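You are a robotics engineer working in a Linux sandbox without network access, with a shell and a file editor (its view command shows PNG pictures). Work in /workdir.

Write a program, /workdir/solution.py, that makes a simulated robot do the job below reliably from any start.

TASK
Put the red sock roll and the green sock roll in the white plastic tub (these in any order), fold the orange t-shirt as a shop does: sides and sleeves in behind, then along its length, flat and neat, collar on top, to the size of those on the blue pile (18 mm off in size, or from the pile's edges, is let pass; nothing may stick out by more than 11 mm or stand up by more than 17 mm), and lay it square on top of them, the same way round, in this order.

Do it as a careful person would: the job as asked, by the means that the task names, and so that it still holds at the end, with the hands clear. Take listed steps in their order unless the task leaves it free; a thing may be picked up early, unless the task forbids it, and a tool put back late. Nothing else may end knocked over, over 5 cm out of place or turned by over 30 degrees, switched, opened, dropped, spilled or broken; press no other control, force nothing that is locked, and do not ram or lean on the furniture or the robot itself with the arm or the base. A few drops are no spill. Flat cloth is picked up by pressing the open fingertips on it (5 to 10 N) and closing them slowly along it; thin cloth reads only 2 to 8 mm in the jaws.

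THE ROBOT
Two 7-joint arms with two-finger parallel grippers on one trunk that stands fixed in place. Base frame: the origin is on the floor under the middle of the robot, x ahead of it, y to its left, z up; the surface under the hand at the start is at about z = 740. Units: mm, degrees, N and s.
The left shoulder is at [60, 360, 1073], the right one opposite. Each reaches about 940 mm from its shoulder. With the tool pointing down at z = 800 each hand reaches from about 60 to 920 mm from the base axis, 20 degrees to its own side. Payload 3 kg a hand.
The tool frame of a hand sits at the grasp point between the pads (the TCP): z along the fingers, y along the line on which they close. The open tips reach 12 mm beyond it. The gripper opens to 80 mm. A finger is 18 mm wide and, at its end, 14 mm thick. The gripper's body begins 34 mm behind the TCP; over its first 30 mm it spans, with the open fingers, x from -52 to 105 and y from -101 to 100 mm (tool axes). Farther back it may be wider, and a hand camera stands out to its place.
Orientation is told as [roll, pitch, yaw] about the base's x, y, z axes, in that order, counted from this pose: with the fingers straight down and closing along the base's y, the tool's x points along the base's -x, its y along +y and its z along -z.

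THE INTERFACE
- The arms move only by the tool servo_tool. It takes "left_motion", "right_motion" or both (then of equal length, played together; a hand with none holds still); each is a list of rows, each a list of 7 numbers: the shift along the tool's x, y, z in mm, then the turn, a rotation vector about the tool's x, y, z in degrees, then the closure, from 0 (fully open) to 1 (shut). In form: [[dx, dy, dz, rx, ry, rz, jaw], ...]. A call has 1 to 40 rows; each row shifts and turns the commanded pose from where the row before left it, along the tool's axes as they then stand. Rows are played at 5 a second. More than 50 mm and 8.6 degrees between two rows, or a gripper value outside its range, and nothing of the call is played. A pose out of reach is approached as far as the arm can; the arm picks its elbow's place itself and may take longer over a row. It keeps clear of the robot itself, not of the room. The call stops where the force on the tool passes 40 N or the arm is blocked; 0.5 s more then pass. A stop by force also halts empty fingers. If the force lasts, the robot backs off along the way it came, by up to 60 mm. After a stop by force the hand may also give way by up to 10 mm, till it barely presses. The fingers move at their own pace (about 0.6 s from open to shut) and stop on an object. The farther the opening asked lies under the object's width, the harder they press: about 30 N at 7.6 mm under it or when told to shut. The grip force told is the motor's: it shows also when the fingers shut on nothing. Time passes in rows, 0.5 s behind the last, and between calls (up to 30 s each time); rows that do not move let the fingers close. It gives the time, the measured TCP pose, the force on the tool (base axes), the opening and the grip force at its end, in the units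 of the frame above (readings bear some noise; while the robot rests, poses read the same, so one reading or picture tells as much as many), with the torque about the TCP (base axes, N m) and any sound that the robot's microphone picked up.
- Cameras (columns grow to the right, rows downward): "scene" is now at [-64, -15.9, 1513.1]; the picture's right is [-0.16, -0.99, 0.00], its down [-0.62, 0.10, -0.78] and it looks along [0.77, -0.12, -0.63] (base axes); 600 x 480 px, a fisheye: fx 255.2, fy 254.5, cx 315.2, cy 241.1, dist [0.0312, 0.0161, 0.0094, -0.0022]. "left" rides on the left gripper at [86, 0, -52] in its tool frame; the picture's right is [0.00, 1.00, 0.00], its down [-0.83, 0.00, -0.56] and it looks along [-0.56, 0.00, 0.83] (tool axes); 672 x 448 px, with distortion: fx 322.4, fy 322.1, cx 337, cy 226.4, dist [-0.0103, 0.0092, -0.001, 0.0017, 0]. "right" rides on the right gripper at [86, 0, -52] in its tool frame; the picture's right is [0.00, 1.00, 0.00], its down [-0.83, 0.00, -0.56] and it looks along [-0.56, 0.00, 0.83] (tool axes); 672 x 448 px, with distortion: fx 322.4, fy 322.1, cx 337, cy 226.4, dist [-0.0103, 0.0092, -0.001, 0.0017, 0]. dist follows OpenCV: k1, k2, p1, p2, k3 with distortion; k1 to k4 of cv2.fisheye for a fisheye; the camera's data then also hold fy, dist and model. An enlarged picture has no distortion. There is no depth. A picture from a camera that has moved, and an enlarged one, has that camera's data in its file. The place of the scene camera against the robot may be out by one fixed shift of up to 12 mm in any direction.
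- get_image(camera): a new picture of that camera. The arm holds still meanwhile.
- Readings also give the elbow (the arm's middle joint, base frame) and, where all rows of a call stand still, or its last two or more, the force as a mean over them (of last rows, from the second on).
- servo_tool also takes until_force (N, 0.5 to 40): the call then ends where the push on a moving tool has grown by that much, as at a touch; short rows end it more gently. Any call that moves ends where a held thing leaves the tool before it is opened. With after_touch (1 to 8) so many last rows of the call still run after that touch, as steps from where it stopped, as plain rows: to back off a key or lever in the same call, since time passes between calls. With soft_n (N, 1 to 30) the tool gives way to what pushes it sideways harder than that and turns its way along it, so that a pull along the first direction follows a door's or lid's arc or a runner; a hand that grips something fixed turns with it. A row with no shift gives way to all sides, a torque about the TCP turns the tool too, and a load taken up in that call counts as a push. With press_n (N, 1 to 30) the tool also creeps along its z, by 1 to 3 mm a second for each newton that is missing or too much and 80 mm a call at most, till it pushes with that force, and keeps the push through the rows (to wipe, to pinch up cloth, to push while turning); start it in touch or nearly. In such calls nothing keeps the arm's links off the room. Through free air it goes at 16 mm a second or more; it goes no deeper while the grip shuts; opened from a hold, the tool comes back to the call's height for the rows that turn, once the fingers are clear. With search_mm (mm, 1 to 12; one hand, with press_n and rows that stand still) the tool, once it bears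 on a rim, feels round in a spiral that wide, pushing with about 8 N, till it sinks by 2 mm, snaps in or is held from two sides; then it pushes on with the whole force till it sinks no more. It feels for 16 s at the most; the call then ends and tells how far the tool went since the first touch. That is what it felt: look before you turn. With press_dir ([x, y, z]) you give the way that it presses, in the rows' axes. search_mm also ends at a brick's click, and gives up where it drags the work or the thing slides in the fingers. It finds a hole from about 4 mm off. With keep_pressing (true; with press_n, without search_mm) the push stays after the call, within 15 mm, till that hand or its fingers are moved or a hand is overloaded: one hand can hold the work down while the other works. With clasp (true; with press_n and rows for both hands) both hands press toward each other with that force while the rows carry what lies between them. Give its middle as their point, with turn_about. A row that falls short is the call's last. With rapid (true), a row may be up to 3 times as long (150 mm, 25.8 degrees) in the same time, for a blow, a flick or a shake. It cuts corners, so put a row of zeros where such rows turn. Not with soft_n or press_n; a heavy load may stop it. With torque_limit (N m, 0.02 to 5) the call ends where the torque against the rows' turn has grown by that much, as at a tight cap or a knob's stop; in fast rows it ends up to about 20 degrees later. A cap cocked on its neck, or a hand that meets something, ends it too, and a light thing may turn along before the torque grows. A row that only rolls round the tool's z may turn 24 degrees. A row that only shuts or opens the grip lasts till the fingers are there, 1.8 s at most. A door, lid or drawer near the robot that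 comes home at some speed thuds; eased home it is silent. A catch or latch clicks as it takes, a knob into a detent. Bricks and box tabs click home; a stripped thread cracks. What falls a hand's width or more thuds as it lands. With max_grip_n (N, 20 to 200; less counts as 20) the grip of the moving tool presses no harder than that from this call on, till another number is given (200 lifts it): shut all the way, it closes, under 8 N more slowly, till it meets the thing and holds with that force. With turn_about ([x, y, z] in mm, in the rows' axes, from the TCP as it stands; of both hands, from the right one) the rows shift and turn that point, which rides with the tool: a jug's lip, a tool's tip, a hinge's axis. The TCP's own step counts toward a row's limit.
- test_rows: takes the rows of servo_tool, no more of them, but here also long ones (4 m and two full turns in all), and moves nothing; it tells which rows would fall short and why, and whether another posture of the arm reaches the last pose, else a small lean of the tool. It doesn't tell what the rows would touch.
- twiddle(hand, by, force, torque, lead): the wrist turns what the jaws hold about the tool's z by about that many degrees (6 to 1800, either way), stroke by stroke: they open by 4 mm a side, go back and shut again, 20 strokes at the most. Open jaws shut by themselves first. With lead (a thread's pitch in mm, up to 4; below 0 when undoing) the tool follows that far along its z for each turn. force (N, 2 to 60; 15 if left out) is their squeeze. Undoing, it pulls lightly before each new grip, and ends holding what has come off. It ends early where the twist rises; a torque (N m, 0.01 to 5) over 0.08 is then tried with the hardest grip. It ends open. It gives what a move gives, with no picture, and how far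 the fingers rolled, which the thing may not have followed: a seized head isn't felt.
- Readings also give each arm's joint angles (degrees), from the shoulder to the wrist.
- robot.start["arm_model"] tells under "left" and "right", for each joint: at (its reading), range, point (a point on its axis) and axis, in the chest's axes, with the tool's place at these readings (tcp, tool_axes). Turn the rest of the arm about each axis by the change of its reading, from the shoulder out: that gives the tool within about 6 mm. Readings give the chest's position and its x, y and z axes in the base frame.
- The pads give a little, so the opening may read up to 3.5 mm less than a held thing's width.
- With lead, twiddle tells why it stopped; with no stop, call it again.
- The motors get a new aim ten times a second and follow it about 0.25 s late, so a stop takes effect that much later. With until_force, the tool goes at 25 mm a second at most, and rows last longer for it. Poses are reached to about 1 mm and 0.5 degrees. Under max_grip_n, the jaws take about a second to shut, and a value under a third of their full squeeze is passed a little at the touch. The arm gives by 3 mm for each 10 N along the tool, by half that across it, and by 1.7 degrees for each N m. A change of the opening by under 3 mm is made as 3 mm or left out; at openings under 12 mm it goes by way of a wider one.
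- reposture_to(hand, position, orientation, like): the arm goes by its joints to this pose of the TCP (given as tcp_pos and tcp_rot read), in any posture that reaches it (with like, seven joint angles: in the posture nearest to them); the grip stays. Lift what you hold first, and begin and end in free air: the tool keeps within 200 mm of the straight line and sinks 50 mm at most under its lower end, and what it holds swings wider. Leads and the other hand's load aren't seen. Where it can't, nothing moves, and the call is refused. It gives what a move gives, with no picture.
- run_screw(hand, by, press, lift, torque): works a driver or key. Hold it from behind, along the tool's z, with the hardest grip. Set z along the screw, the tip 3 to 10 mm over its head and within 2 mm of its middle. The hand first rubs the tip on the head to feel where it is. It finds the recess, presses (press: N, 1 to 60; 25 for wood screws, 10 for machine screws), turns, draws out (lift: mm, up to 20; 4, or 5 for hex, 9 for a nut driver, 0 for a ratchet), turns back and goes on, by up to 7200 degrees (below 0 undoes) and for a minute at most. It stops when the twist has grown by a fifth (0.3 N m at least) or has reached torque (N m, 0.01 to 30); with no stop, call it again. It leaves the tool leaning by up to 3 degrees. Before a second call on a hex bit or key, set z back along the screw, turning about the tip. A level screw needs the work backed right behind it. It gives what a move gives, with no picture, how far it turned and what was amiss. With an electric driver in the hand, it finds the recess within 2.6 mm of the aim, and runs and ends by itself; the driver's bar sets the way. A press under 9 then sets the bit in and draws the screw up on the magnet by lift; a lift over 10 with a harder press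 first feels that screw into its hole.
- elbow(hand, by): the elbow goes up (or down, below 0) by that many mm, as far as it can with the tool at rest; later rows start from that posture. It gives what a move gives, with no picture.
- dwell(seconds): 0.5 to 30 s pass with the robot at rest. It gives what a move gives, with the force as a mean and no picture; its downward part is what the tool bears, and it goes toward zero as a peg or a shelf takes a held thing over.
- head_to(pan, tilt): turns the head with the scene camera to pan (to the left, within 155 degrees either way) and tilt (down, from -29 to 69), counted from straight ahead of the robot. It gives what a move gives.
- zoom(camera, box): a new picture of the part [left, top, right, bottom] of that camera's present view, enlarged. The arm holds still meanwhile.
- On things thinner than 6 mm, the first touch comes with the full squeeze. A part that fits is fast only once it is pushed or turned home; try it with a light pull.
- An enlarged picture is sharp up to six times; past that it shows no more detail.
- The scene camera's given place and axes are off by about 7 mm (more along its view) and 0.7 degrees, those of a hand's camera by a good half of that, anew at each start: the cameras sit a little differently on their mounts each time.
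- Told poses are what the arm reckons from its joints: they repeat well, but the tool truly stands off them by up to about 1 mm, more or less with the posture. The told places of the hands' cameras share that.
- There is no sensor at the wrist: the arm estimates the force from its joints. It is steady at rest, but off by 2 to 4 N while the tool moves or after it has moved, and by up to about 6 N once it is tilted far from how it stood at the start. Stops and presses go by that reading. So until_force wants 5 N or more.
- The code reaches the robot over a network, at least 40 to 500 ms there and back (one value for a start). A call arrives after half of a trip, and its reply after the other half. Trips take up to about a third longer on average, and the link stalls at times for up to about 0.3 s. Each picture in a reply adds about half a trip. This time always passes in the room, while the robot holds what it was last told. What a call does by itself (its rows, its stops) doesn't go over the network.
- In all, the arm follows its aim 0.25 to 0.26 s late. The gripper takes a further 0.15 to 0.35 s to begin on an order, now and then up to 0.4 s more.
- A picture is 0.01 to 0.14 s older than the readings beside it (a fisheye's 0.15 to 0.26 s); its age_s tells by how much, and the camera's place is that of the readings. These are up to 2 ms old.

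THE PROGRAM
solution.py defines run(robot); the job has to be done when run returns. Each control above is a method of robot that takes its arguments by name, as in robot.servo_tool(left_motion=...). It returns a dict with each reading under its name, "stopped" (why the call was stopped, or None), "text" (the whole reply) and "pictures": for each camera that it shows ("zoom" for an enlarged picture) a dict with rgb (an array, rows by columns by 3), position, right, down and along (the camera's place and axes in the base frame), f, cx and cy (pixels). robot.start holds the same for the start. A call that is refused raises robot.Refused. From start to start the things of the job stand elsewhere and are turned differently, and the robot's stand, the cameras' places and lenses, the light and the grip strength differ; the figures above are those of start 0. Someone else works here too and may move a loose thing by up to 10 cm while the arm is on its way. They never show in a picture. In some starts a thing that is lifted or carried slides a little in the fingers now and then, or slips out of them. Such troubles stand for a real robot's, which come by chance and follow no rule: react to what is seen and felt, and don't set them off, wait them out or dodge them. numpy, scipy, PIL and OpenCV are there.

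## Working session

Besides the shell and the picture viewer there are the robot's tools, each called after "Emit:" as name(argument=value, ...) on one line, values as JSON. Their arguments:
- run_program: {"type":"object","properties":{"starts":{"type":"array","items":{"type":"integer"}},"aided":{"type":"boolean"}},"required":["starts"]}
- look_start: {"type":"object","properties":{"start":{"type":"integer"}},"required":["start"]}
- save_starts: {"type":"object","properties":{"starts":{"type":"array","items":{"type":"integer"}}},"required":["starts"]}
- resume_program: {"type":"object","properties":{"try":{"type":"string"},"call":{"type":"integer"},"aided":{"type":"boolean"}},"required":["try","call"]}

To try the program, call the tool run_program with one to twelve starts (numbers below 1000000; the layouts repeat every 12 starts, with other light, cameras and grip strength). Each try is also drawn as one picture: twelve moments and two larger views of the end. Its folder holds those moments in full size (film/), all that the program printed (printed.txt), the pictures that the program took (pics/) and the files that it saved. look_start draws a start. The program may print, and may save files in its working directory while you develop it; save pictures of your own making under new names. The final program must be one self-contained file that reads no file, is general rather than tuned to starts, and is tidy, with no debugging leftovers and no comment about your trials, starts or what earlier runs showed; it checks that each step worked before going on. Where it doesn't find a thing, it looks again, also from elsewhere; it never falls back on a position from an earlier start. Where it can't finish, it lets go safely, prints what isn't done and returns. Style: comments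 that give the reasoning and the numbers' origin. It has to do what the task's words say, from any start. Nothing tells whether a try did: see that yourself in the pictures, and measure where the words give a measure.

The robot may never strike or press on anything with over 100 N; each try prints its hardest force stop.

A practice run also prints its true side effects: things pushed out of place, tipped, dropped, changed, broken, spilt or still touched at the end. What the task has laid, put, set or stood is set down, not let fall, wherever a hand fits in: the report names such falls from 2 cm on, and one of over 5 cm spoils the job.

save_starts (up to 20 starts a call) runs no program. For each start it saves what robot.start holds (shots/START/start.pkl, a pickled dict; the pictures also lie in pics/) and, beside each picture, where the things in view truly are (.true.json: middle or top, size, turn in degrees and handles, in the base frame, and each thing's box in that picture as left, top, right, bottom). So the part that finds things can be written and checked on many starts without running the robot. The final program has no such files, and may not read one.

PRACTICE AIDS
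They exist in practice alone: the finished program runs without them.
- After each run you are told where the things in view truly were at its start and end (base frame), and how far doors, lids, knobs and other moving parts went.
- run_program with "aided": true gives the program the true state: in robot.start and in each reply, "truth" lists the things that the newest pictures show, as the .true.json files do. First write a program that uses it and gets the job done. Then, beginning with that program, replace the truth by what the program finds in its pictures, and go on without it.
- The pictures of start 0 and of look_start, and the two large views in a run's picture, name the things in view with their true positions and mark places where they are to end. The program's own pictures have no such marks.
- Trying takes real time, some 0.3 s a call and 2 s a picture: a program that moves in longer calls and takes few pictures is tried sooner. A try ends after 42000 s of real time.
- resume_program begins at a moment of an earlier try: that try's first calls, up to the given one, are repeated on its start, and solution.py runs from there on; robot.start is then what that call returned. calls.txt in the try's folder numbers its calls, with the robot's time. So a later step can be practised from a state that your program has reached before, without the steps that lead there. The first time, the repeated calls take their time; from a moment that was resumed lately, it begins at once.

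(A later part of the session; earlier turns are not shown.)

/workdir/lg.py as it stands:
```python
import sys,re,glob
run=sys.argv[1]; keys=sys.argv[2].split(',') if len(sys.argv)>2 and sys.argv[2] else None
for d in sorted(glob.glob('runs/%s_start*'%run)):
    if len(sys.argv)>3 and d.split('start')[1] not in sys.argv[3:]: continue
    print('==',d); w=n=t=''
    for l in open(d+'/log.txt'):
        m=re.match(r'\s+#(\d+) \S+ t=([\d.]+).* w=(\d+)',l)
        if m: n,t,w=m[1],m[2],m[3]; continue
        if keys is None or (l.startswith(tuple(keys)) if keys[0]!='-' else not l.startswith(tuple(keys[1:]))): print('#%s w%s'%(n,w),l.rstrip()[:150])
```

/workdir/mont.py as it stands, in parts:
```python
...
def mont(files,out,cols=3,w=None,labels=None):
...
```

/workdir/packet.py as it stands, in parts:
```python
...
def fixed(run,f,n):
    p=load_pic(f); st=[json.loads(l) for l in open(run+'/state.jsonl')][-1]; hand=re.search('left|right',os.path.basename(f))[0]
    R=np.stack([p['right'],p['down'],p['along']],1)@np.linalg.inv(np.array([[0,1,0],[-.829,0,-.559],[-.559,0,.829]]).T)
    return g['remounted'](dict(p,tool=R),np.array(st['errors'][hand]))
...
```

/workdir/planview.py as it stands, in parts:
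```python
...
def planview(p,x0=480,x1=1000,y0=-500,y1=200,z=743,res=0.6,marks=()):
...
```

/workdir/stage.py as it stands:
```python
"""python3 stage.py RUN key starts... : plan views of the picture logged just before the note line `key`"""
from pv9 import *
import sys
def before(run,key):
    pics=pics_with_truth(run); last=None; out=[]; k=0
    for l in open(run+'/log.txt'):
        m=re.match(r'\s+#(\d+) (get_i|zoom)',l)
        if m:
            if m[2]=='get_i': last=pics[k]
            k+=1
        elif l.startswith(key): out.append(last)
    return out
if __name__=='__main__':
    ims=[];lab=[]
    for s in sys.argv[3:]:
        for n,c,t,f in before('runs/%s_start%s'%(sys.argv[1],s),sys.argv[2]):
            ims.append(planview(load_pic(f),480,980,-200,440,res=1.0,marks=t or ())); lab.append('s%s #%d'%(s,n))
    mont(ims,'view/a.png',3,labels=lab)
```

```bash
cd /workdir && grep -h "^packet" runs/027_start*/log.txt runs/025_start*/log.txt | cut -c1-260; cat src/f_outline.py | sed -n 1,110p
```

```text
packet [[659.  126.2] 91.7 263x231] [-113.0, -112.0] [98.0, 102.0] [211.0, 214.0] [[-116.0, 117.0], [-130.0, 121.0], [-116.0, 125.0], [-108.0, 128.0], [-101.0, 127.0]] [-12.0, -132.0]
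packet [[654.6 106.9] 90.8 253x213] [-105.0, -104.0] [106.0, 101.0] [211.0, 205.0] [[-106.0, 122.0], [-122.0, 122.0], [-111.0, 125.0], [-123.0, 123.0], [-110.0, 119.0]] [-5.0, -125.0]
packet [[657.3 110. ] 92.8 248x217] [-108.0, -103.0] [100.0, 107.0] [208.0, 209.0] [[-110.0, 120.0], [-117.0, 122.0], [-112.0, 123.0], [-115.0, 119.0], [-108.0, 115.0]] [-9.0, -128.0]
packet [[654.4 111.3] 90.6 250x209] [-103.0, -103.0] [103.0, 100.0] [205.0, 203.0] [[-117.0, 117.0], [-123.0, 120.0], [-112.0, 123.0], [-114.0, 120.0], [-107.0, 118.0]] [-3.0, -129.0]
packet [[658.3 111.3] 90.5 247x210] [-102.0, -103.0] [104.0, 101.0] [206.0, 204.0] [[-105.0, 117.0], [-122.0, 120.0], [-108.0, 122.0], [-116.0, 120.0], [-109.0, 118.0]] [-5.0, -125.0]
packet [[662.5 110.2] 90.0 252x208] [-102.0, -104.0] [104.0, 100.0] [206.0, 204.0] [[-114.0, 122.0], [-123.0, 123.0], [-117.0, 125.0], [-117.0, 122.0], [-107.0, 120.0]] [-4.0, -128.0]
packet [[649.6 119. ] 91.0 249x213] [-106.0, -98.0] [103.0, 102.0] [209.0, 200.0] [[-109.0, 114.0], [-125.0, 117.0], [-111.0, 123.0], [-121.0, 119.0], [-112.0, 119.0]] [-3.0, -125.0]
packet [[654.8 107.8] 92.1 250x210] [-104.0, -100.0] [99.0, 105.0] [204.0, 205.0] [[-109.0, 112.0], [-119.0, 119.0], [-113.0, 123.0], [-115.0, 123.0], [-107.0, 122.0]] [-7.0, -126.0]
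packet [[656.7 110.8] 91.0 252x218] [-106.0, -106.0] [108.0, 105.0] [213.0, 211.0] [[-108.0, 116.0], [-124.0, 120.0], [-112.0, 126.0], [-120.0, 121.0], [-106.0, 121.0]] [-4.0, -127.0]
packet [[622.8 131.3] 86.6 248x217] [-108.0, -103.0] [106.0, 106.0] [214.0, 209.0] [[-103.0, 109.0], [-110.0, 114.0], [-107.0, 119.0], [-114.0, 123.0], [-108.0, 122.0]] [4.0, -127.0]
packet [[637.3 107.8] 87.1 235x216] [-107.0, -104.0] [102.0, 108.0] [208.0, 212.0] [[-101.0, 103.0], [-114.0, 108.0], [-105.0, 114.0], [-113.0, 116.0], [-91.0, 115.0]] [-13.0, -104.0]
packet [[637.7 126. ] 86.6 250x208] [-103.0, -100.0] [96.0, 101.0] [199.0, 201.0] [[-96.0, 118.0], [-115.0, 121.0], [-104.0, 122.0], [-110.0, 123.0], [-102.0, 123.0]] [-5.0, -122.0]
packet [[664.1 113.5] 90.5 246x219] [-108.0, -104.0] [107.0, 107.0] [215.0, 212.0] [[-112.0, 119.0], [-123.0, 120.0], [-108.0, 121.0], [-121.0, 118.0], [-114.0, 116.0]] [-3.0, -124.0]
packet3d [[643.  117.8] 90.0 249x206] [15.0, 23.0, 29.0, 33.0, 35.0] 44.752 [731.0, 8.0] [-110.0, -88.0]
packet [[642.8 117.6] 89.5 250x204] [-102.0, -96.0] [101.0, 99.0] [203.0, 195.0] [[-105.0, 118.0], [-124.0, 120.0], [-109.0, 124.0], [-118.0, 121.0], [-107.0, 117.0]] [-3.0, -125.0]
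packet3d [[655.4 112.3] 89.2 249x217] [18.0, 24.0, 28.0, 32.0, 34.0] 34.507 [705.0, 58.0] [-53.0, -51.0]
packet [[656.1 112.2] 89.2 249x218] [-109.0, -102.0] [105.0, 107.0] [214.0, 209.0] [[-110.0, 120.0], [-118.0, 121.0], [-111.0, 124.0], [-116.0, 123.0], [-107.0, 122.0]] [-5.0, -126.0]
packet3d [[666.7 112.4] 90.8 246x211] [18.0, 27.0, 32.0, 35.0, 54.0] 65.498 [606.0, 123.0] [11.0, 60.0]
packet [[667.8 112.3] 90.6 246x211] [-103.0, -104.0] [98.0, 104.0] [201.0, 208.0] [[-106.0, 120.0], [-122.0, 122.0], [-109.0, 122.0], [-120.0, 119.0], [-108.0, 117.0]] [-7.0, -123.0]
packet3d [[642.4 117.5] 89.2 248x216] [12.0, 24.0, 30.0, 37.0, 52.0] 55.923 [560.0, 156.0] [37.0, 83.0]
packet [[643.  117.5] 89.2 248x218] [-107.0, -108.0] [98.0, 107.0] [205.0, 214.0] [[-108.0, 116.0], [-114.0, 116.0], [-109.0, 120.0], [-112.0, 120.0], [-104.0, 118.0]] [-7.0, -121.0]
packet3d [[659.4 110. ] 90.5 253x216] [19.0, 25.0, 29.0, 32.0, 63.0] 66.101 [599.0, 105.0] [-5.0, 60.0]
packet [[658.8 110.1] 90.7 253x215] [-106.0, -102.0] [105.0, 106.0] [212.0, 208.0] [[-110.0, 121.0], [-124.0, 124.0], [-112.0, 126.0], [-117.0, 125.0], [-105.0, 124.0]] [-2.0, -127.0]
packet3d [[667.6 113.9] 92.2 252x213] [14.0, 24.0, 31.0, 37.0, 40.0] 40.073 [599.0, 113.0] [2.0, 68.0]
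packet [[667.6 113.2] 91.9 251x212] [-105.0, -101.0] [104.0, 101.0] [210.0, 201.0] [[-110.0, 121.0], [-125.0, 124.0], [-112.0, 125.0], [-121.0, 121.0], [-107.0, 119.0]] [-5.0, -127.0]
packet3d [[670.1 111.5] 91.0 250x209] [15.0, 25.0, 30.0, 35.0, 52.0] 62.471 [618.0, 82.0] [-29.0, 53.0]
packet [[670.1 111.4] 91.0 249x209] [-103.0, -101.0] [101.0, 97.0] [204.0, 198.0] [[-106.0, 123.0], [-124.0, 123.0], [-109.0, 123.0], [-118.0, 119.0], [-110.0, 117.0]] [-7.0, -125.0]
packet3d [[660.3 114.6] 90.8 247x213] [13.0, 23.0, 29.0, 32.0, 38.0] 50.159 [589.0, 73.0] [-40.0, 71.0]
packet [[660.2 114. ] 90.8 246x213] [-102.0, -103.0] [103.0, 104.0] [205.0, 207.0] [[-105.0, 117.0], [-118.0, 120.0], [-109.0, 122.0], [-114.0, 117.0], [-110.0, 118.0]] [-5.0, -124.0]
packet3d [[670.9 113.2] 90.4 253x215] [12.0, 24.0, 32.0, 38.0, 42.0] 52.887 [580.0, 1.0] [-111.0, 92.0]
packet [[671.5 112.5] 90.0 254x214] [-106.0, -104.0] [106.0, 88.0] [212.0, 192.0] [[-111.0, 119.0], [-118.0, 122.0], [-113.0, 127.0], [-116.0, 122.0], [-107.0, 122.0]] [-6.0, -128.0]
packet3d [[665.8 113. ] 91.4 253x213] [15.0, 23.0, 31.0, 38.0, 42.0] 43.964 [601.0, 101.0] [-11.0, 65.0]
packet [[665.7 113.8] 91.4 252x213] [-104.0, -102.0] [98.0, 94.0] [202.0, 195.0] [[-115.0, 118.0], [-118.0, 121.0], [-112.0, 126.0], [-115.0, 119.0], [-106.0, 114.0]] [-8.0, -126.0]
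packet3d [[666.3 110.3] 91.9 248x209] [18.0, 25.0, 31.0, 37.0, 71.0] 67.494 [676.0, 43.0] [-68.0, -8.0]
packet [[666.9 110.4] 92.0 248x211] [-105.0, -101.0] [100.0, 103.0] [204.0, 204.0] [[-107.0, 118.0], [-118.0, 120.0], [-110.0, 123.0], [-111.0, 121.0], [-104.0, 120.0]] [-8.0, -127.0]


# ---------------------------------------------------------------- the shirt's outline
# Points of the flat shirt are given as (aside, down): mm from its middle line and from the line
# through the collar's tips. The figures are measured on pictures of the shirt lying flat.

NECK = [(0, 18), (30, 13), (57, 0), (69, 11)]
SHOULDER = [(152, 44), (215, 80)]
CUFF = [(273, 127), (222, 212)]
HALF_WIDTH, LENGTH = 180.0, 485.0


def mirrored(points):
    return [(-aside, down) for aside, down in reversed(points)]


# Stretches of the outline, all running round the shirt the same way, for the side with aside > 0.
TOP_PART = mirrored(NECK[1:]) + NECK + SHOULDER
SLEEVE_PART = NECK + SHOULDER + CUFF
HEM_PART = [(HALF_WIDTH, LENGTH - 140), (HALF_WIDTH, LENGTH), (HALF_WIDTH - 170, LENGTH)]


class Lie:
    """How a flat part of the shirt lies: where its pattern's origin is, and the bearing of "down"."""

    def __init__(self, origin, turn, misfit=0.0):
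        self.origin, self.turn, self.misfit = np.asarray(origin, float), turn, misfit

    def at(self, points):
        points = np.asarray(points, float)
        return self.origin + points[..., 1:] * heading(self.turn) - points[..., :1] * across(heading(self.turn))

    def pattern(self, points):
        d = np.asarray(points, float) - self.origin
        return np.stack([-d @ across(heading(self.turn)), d @ heading(self.turn)], -1)


class Sight:
    """The shirt as one picture shows it on the level plane at height z."""

    def __init__(self, picture, z, front):
        self.picture, self.z, self.front = picture, z, front
        found = patches(opened(plan(picture, z, coloured(picture, "orange")) > 0.5, 3), 2500.0)
        if not found:
            raise Trouble("the shirt is not in view")
        self.mask = found[0]
        self.points = points_of(self.mask)
        # Where the cloth hangs over the table's edge or leaves the picture, its outline tells nothing.
        shown = plan(picture, z, unhidden(picture).astype(np.float32)) > 0.9
        self.known = (cv2.erode(shown.astype(np.uint8), np.ones((5, 5))) > 0) & (PLAN_X[:, None] > front)
        depth = [cv2.distanceTransform(m.astype(np.uint8), cv2.DIST_L2, 5) for m in (~self.mask, self.mask)]
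        self.outside = GRID * (depth[0] - depth[1] + self.mask - 0.5)
        contours = cv2.findContours(self.mask.astype(np.uint8), cv2.RETR_EXTERNAL, cv2.CHAIN_APPROX_NONE)[0]
        columns, rows = max(contours, key=len)[:, 0].T
        self.rim = to_base(rows, columns)[self.known[rows, columns]]
        if len(self.rim) < 30:
            raise Trouble("the shirt is not on the table there")

    def _errors(self, points, wanted, order):
        """By how much points are farther out of the cloth than wanted. Unseen ones count as 6 mm."""
        columns, rows = np.moveaxis(to_plan(points), -1, 0)
        error = map_coordinates(self.outside, [rows, columns], order=order, mode="nearest") - wanted
        return np.where(map_coordinates(self.known, [rows, columns], order=0), error, 6.0)

    def fit(self, part, side, turn, leeway):
        """The lie at which a stretch of the pattern, on that side (1 or -1), best follows the outline.

        Probes 4 mm inside and outside of the stretch are tried all along the outline and at all
        turns within the leeway, and the best tries are refined. The misfit is their mean error in mm.
        """
        corners = np.array(part, float)
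        run = np.r_[0.0, np.cumsum(np.linalg.norm(np.diff(corners, axis=0), axis=1))]
        line = np.stack([np.interp(np.arange(0.0, run[-1], 8.0), run, c) for c in corners.T], 1)
        step = np.gradient(line, axis=0)
        outward = np.c_[step[:, 1], -step[:, 0]] / np.linalg.norm(step, axis=1)[:, None]
        probes = np.vstack([line + 4 * outward, line - 4 * outward]) * (side, 1)
        wanted = np.repeat([4.0, -4.0], len(line))
        anchor = line[len(line) // 4] * (side, 1)
        tries = []
        for angle in np.arange(turn - leeway, turn + leeway + 1, 5.0):
            shape = Lie((0, 0), angle).at(probes - anchor)
            cost = np.minimum(np.abs(self._errors(self.rim[::3, None] + shape, wanted, 0)), 12).mean(1)
            tries.append((cost.min(), *self.rim[::3][cost.argmin()], angle))
        lies = []
        for _, *guess in sorted(tries)[:3]:
            best = least_squares(lambda g: self._errors(Lie(g[:2], g[2]).at(probes - anchor), wanted, 1), guess,
                                 loss="cauchy", f_scale=2.0, x_scale=(1, 1, 0.4), max_nfev=20)
            lies.append(Lie(Lie(best.x[:2], best.x[2]).at(-anchor), best.x[2], np.minimum(np.abs(best.fun), 12).mean()))
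        return min(lies, key=lambda lie: lie.misfit)

    def tip(self, direction):
        """The shirt's farthest point that way over the table, and the direction from it into the cloth."""
        reach = self.points @ direction - 1000 * (self.points[:, 0] < self.front + 8)
        close = np.linalg.norm(self.points - self.points[np.argmax(reach)], axis=1) < 30
        tip = self.points[close & (reach > reach.max() - 3)].mean(0)
        return tip, unit(self.points[np.linalg.norm(self.points - tip, axis=1) < 45].mean(0) - tip)

    def edge(self, lie, side, begin, end):
        """How far aside, at those two distances down, the straight line along one long edge runs."""
        aside, down = lie.pattern(self.points).T
        steps = np.arange(begin, end, 10.0)
        bands = [(d + 5, (side * aside[(down >= d) & (down < d + 10)]).max()) for d in steps if ((down >= d) & (down < d + 10)).any()]
        if len(bands) < 5:
            raise Trouble("the shirt is not where its outline said")
        at, reach = np.array(bands).T
        line = least_squares(lambda k: np.interp(at, (begin, end), k) - reach, [np.median(reach)] * 2, loss="cauchy", f_scale=2.0)
        return side * line.x

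    def ends(self, lie, aside):
        """How far down the cloth begins and ends on the line that far aside."""
```

```bash
cd /workdir && cat > t_pk.py <<'EOF'
from packet import *
ims=[];lab=[]
for s in (26,27,28,29,30,32,33,35):
    run='runs/027_start%d'%s; n,c,t,f=before(run,'packet')[0]
    l=[x for x in open(run+'/log.txt') if x.startswith('packet')][0]; m=[float(v) for v in re.search(r'\[\[(.*?)\]',l)[1].split()]
    ims.append(planview(fixed(run,f,n),m[0]-130,m[0]+130,m[1]-150,m[1]+140,z=752,res=0.65)); lab.append('s%d'%s)
mont(ims,'view/a.png',4,labels=lab)
EOF
python3 t_pk.py
```

```text
(no output)
```

View /workdir/view/a.png

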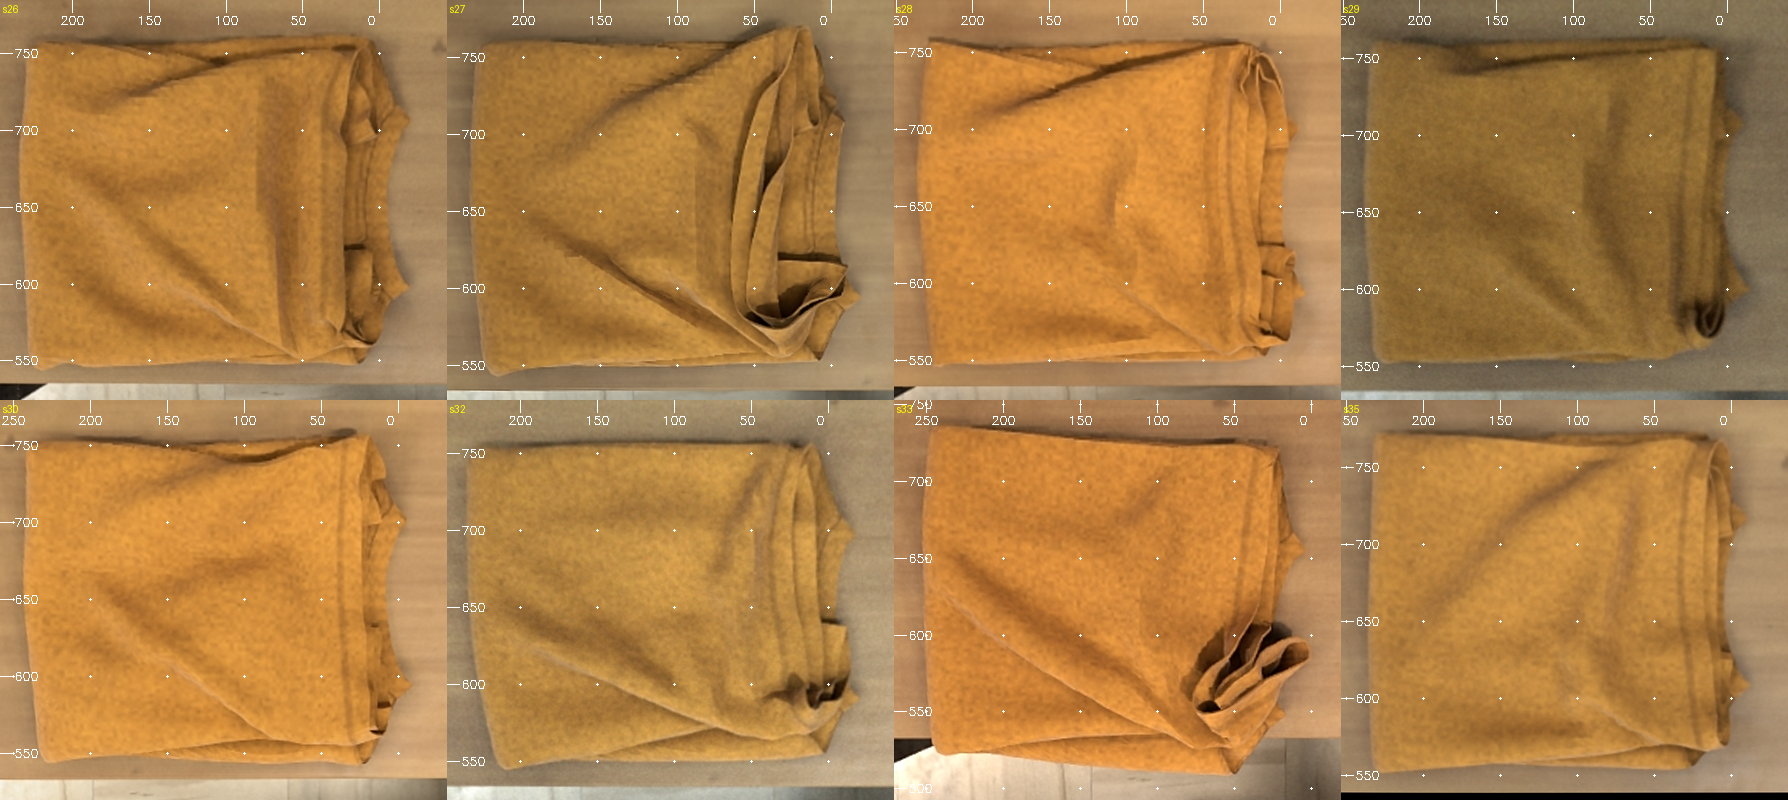

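```bash
cd /workdir && python3 lg.py 027 "far fold,strip,collar" 27 29 32 33 34 | cut -c1-200; cat > t_pk2.py <<'EOF'
from packet import *
ims=[];lab=[]
for s in (33,34,27):
    run='runs/027_start%d'%s
    for key,i in (('strip',0),('collar',0),('collar',1)):
        n,c,t,f=before(run,key)[i]
        ims.append(planview(fixed(run,f,n),480,820,-180,460,z=746,res=1.05)); lab.append('s%d %s'%(s,key))
mont(ims,'view/a.png',3,labels=lab)
EOF
python3 t_pk2.py
```

```text
== runs/027_start27
#103 w3580 far fold [108.0, 60.0] [99.0, 464.0] [[ 919.8 -125.5] 98.5 m0.0] 148.328 51.395 [549.0, -102.0]
#108 w3924 strip [[655.5  47.3] 90.2 490x218] [-102.0, -108.0] [105.0, 104.0] [208.0, 212.0] [244.0, 242.0, 241.0, 237.0, 237.0, 235.0, 234.0, 234.0, 235.0]
#117 w4245 collar [[654.2 -21. ] 90.0 m0.0]
#119 w4321 collar [[654.2 -18. ] 90.0 m0.0]
#278 w11941 far fold [99.0, 60.0] [77.0, 474.0] [[ 911.4 -125.7] 97.8 m0.0] 140.324 29.373 [550.0, -103.0]
== runs/027_start29
#110 w3785 far fold [102.0, 60.0] [107.0, 467.0] [[ 921.  -127.8] 97.3 m0.0] 145.454 60.046 [555.0, -110.0]
#115 w4261 strip [[652.5  51.3] 92.0 487x211] [-103.0, -100.0] [103.0, 97.0] [207.0, 197.0] [240.0, 238.0, 239.0, 239.0, 238.0, 238.0, 238.0, 238.0, 241.0]
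#124 w4639 collar [[654.2 -13.5] 90.0 m0.0]
#126 w4714 collar [[654.2 -13.5] 90.0 m0.0]
#309 w12601 far fold [101.0, 60.0] [92.0, 459.0] [[ 920.5 -131.9] 97.1 m0.0] 140.418 44.693 [558.0, -95.0]
#314 w13190 strip [[652.  51.] 91.1 488x211] [-98.0, -104.0] [103.0, 101.0] [201.0, 205.0] [241.0, 237.0, 240.0, 234.0, 233.0, 231.0, 231.0, 231.0, 232.0]
#323 w13611 collar [[658. -18.] 90.0 m0.0]
#325 w13724 collar [[658. -18.] 90.0 m0.0]
== runs/027_start32
#111 w4030 far fold [103.0, 60.0] [107.0, 463.0] [[911.7 -94.5] 96.7 m0.0] 142.869 60.215 [549.0, -75.0]
#116 w4662 strip [[653.2  82. ] 91.9 486x210] [-102.0, -100.0] [101.0, 103.0] [203.0, 203.0] [242.0, 240.0, 241.0, 236.0, 235.0, 235.0, 234.0, 233.0, 233.0]
#125 w5186 collar [[652. -18.] 90.0 m0.0]
#127 w5254 collar [[652. -18.] 90.0 m0.0]
#234 w10489 far fold [95.0, 60.0] [97.0, 459.0] [[916.5 -95.4] 97.3 m0.0] 136.396 50.28 [559.0, -68.0]
#239 w11073 strip [[655.3  86.5] 92.6 482x220] [-111.0, -101.0] [107.0, 92.0] [218.0, 194.0] [237.0, 237.0, 236.0, 235.0, 234.0, 233.0, 232.0, 230.0, 232.0]
#248 w11454 collar [[655.  -16.5] 90.0 m0.0]
#250 w11563 collar [[655.  -16.5] 90.0 m0.0]
== runs/027_start33
#114 w4411 far fold [100.0, 60.0] [98.0, 463.0] [[ 915.4 -127.6] 97.2 m0.0] 142.552 51.021 [552.0, -104.0]
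#119 w4959 strip [[656.3  51.6] 91.9 489x215] [-106.0, -104.0] [105.0, 99.0] [211.0, 202.0] [242.0, 238.0, 243.0, 236.0, 234.0, 235.0, 234.0, 234.0, 234.0]
#132 w5812 collar [[619.    4.5] 90.0 m0.0]
#134 w5927 collar [[619.    4.5] 90.0 m0.0]
== runs/027_start34
#260 w4718 far fold [98.0, 60.0] [88.0, 462.0] [[919. -85.] 98.2 m0.0] 138.225 40.676 [558.0, -58.0]
#265 w5402 strip [[652.2  79.9] 91.1 487x207] [-100.0, -102.0] [100.0, 102.0] [200.0, 204.0] [242.0, 239.0, 238.0, 236.0, 234.0, 233.0, 232.0, 230.0, 231.0]
#278 w6242 collar [[625.8   4.5] 90.0 m0.0]
#280 w6313 collar [[625.8   4.5] 90.0 m0.0]
```

View /workdir/view/a.png

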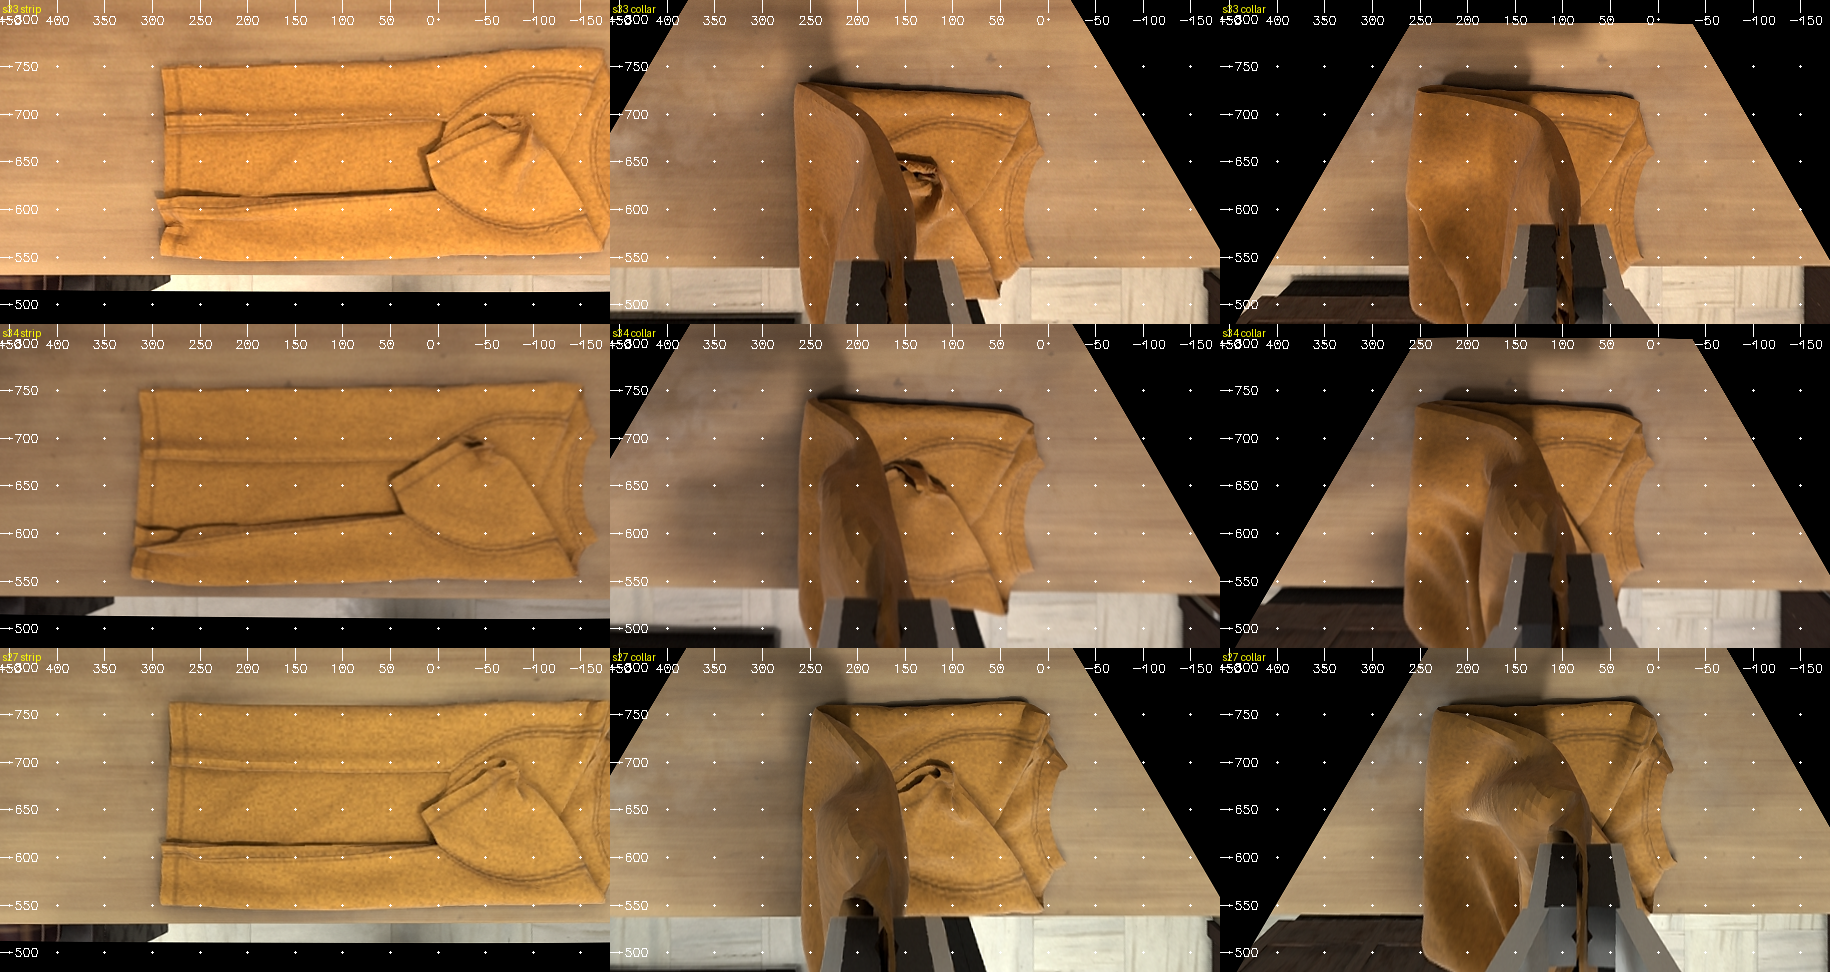

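```bash
cd /workdir && for s in 33 34 27; do awk '/^strip/{c++} c==1{print} /^collar/{if(c==1)exit}' runs/027_start$s/log.txt | grep -v "elbow\|repos" | sed 's/e\[[^]]*\]//g; s/q\[[^]]*\]//g' | cut -c1-230; done; echo; for d in runs/02[57]_start*; do awk -v d=$d '/^strip/{c=1;n=0} c==1&&/press_n/{n++; s=s" |"; t=$0; while(match(t,/ w[0-9.]+ F/)){s=s" "substr(t,RSTART+2,RLENGTH-4); t=substr(t,RSTART+RLENGTH)}} /^collar/{if(c==1){print d,s,$2,$3,$4; s=""}c=0}' $d/log.txt; done
```

```text
strip [[656.3  51.6] 91.9 489x215] [-106.0, -104.0] [105.0, 99.0] [211.0, 202.0] [242.0, 238.0, 243.0, 236.0, 234.0, 235.0, 234.0, 234.0, 234.0]
  #122 servo t=355.0(+1.9) w=4989 1r  L[736 424 927][   3    0 -178] w36.2 F[ 1 -2 -2]  R[562 118 926][ -3 -20   2] w36.0 F[ 1  0 -2]  
  #125 servo t=360.4(+2.9) w=5021 9r  L[736 274 761][   3    0 -178] w36.2 F[0 0 1]   R[558 268 763][ -3 -20   3] w36.0 F[-1  0  0]   
  #126 servo t=364.2(+3.8) w=5157 8r press_n L[736 274 756][   3    0 -178] w5.3 F[ 0 -2  8]   R[562 268 757][ -3 -20   3] w2.4 F[-2 -2  9]   
  #127 servo t=366.2(+2.0) w=5236 3r  R[559 267 760][ -3 -20   3] w43.9 F[-1  1  1]   
  #128 servo t=370.7(+4.5) w=5408 10r press_n R[562 269 756][ -3 -20   2] w2.4 F[-1 -1  8]   
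  #129 servo t=373.1(+2.4) w=5491 3r  R[559 268 759][ -4 -20   3] w53.8 F[1 1 0]   
  #130 servo t=377.5(+4.4) w=5649 10r press_n R[562 269 756][ -3 -20   2] w4.3 F[-3 -1  9]   
  #131 servo t=381.4(+3.9) w=5794 15r  L[742 175 924][   0    0 -180] w5.0 F[ 1  0 -1]   R[567 184 924][  0 -25   0] w4.1 F[-1  0  0]   
  #132 get_i t=381.4(+0.0) w=5812 left TRUTH [[624, 211, 926], [701, 165, 935], [566, 110, 746], [648, 124, 755], [602, 24, 742]] top 937 open 0.29 CORNERS [[532, 252, 755], [505, 48, 738], [714, 22, 748], [735, 263, 749]]
collar [[619.    4.5] 90.0 m0.0]
strip [[652.2  79.9] 91.1 487x207] [-100.0, -102.0] [100.0, 102.0] [200.0, 204.0] [242.0, 239.0, 238.0, 236.0, 234.0, 233.0, 232.0, 230.0, 231.0]
  #268 servo t=536.1(+1.4) w=5432 1r  L[737 450 927][   3    0 -179] w36.2 F[ 1  1 -1]  R[560 147 924][ -3 -35   2] w35.7 F[-1 -2 -1]  
  #271 servo t=540.9(+3.1) w=5478 10r  L[738 301 761][   3    0 -179] w36.2 F[-1  1 -1]   R[556 297 763][ -4 -35   2] w35.7 F[ 0 -1 -2]   
  #272 servo t=544.5(+3.6) w=5620 8r press_n L[740 300 756][   3    0 -179] w5.1 F[0 1 7]   R[564 298 758][ -3 -35   2] w2.4 F[-2 -4 10]   
  #273 servo t=547.0(+2.5) w=5707 3r  R[560 297 758][ -3 -35   2] w43.7 F[ 0 -3  0]   
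  #274 servo t=550.6(+3.6) w=5827 10r press_n R[564 298 757][ -3 -35   2] w2.1 F[-2 -4  8]   
  #275 servo t=552.3(+1.7) w=5903 3r  R[560 298 758][ -4 -35   2] w53.8 F[ 1 -2  1]   
  #276 servo t=557.1(+4.8) w=6098 10r press_n R[564 299 757][ -3 -35   2] w4.2 F[-1 -4 10]   
  #277 servo t=560.5(+3.4) w=6237 14r  L[744 176 924][   0    0 -180] w5.1 F[ 1  1 -1]   R[570 182 922][  0 -32   0] w4.2 F[-1 -2 -1]   
  #278 get_i t=560.5(+0.0) w=6242 left TRUTH [[608, 208, 926], [689, 174, 937], [575, 105, 746], [667, 132, 772], [618, 23, 742]] top 939 open 0.27 CORNERS [[539, 249, 754], [530, 41, 745], [719, 20, 751], [742, 253, 747]]
collar [[625.8   4.5] 90.0 m0.0]
strip [[655.5  47.3] 90.2 490x218] [-102.0, -108.0] [105.0, 104.0] [208.0, 212.0] [244.0, 242.0, 241.0, 237.0, 237.0, 235.0, 234.0, 234.0, 235.0]
  #111 servo t=266.2(+1.6) w=3959 1r  L[742 419 927][   3    0 -180] w36.5 F[-1  0  2]  R[567 118 926][ -4 -21   1] w36.4 F[-1  0  0]  
  #114 servo t=270.5(+2.5) w=3986 9r  L[741 270 761][   3    0 -180] w36.5 F[-1  0  2]   R[564 268 764][ -3 -21   1] w36.4 F[-1  0  2]   
  #115 servo t=273.7(+3.2) w=4091 8r press_n L[743 269 756][   3    0 -180] w3.4 F[-1  0  8]   R[568 269 759][ -3 -21   1] w4.1 F[-2  0  8]   
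  #116 servo t=278.1(+4.4) w=4240 15r  L[740 176 925][   0    0 -180] w3.4 F[0 0 0]   R[564 176 925][  0 -26   0] w3.6 F[-1  0  0]   
  #117 get_i t=278.1(+0.0) w=4245 left TRUTH [[604, 192, 925], [700, 181, 931], [606, 76, 746], [695, 105, 761], [648, -2, 743]] top 936 open 0.30 CORNERS [[759, 244, 747], [551, 246, 760], [552, 9, 750], [759, 16, 756]]
collar [[654.2 -21. ] 90.0 m0.0]

runs/025_start12  | 7.2 2.7 | 6.3 [[638.5 -7.5] 90.0
runs/025_start13  | 3.8 7.4 [[649. -10.5] 90.0
runs/025_start14  | 8.6 7.6 [[661.8 -10.5] 90.0
runs/025_start15  | 3.3 2.3 | 6.7 [[634. -3.] 90.0
runs/025_start16  | 3.7 3.7 [[658. -18.] 90.0
runs/025_start17  | 5.0 4.0 [[667. -13.5] 90.0
runs/025_start18  | 5.7 3.0 [[665.5 -13.5] 90.0
runs/025_start19  | 6.8 4.0 [[657.2 -9. ]
runs/025_start20  | 4.1 3.5 [[665.5 -13.5] 90.0
runs/025_start21  | 8.4 5.9 [[661. -10.5] 90.0
runs/025_start22  | 7.5 3.4 [[663.2 -16.5] 90.0
runs/027_start24  | 3.9 | 3.8 | 4.4 | 5.5 | 3.6 4.4 | 3.8 4.0 | 1.3 2.3 | 1.2 7.3 | 1.2 [[650.5 -6. ]
runs/027_start25  | 3.6 2.9 [[655.8 -16.5] 90.0
runs/027_start26  | 3.3 3.7 [[651.2 -16.5] 90.0
runs/027_start27  | 3.4 4.1 [[654.2 -21. ]
runs/027_start28  | 3.6 | 3.4 | 3.4 | 3.8 | 3.4 3.4 | 3.2 3.6 | 3.8 3.4 [[652.8 -16.5] 90.0
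runs/027_start29  | 6.4 6.2 [[654.2 -13.5] 90.0
runs/027_start29  | 3.8 4.8 [[658. -18.] 90.0
runs/027_start30  | 3.6 2.5 | 3.9 [[649. -6.] 90.0
runs/027_start31  | 3.4 3.2 [[667.8 -18. ]
runs/027_start32  | 7.4 3.1 [[652. -18.] 90.0
runs/027_start32  | 3.1 3.4 [[655. -16.5] 90.0
runs/027_start33  | 5.3 2.4 | 2.4 | 4.3 [[619. 4.5] 90.0
runs/027_start34  | 5.1 2.4 | 2.1 | 4.2 [[625.8 4.5] 90.0
runs/027_start35  | 5.9 7.0 [[661.8 -12. ]
runs/027_start35  | 4.8 8.5 [[660.2 -18. ]
```

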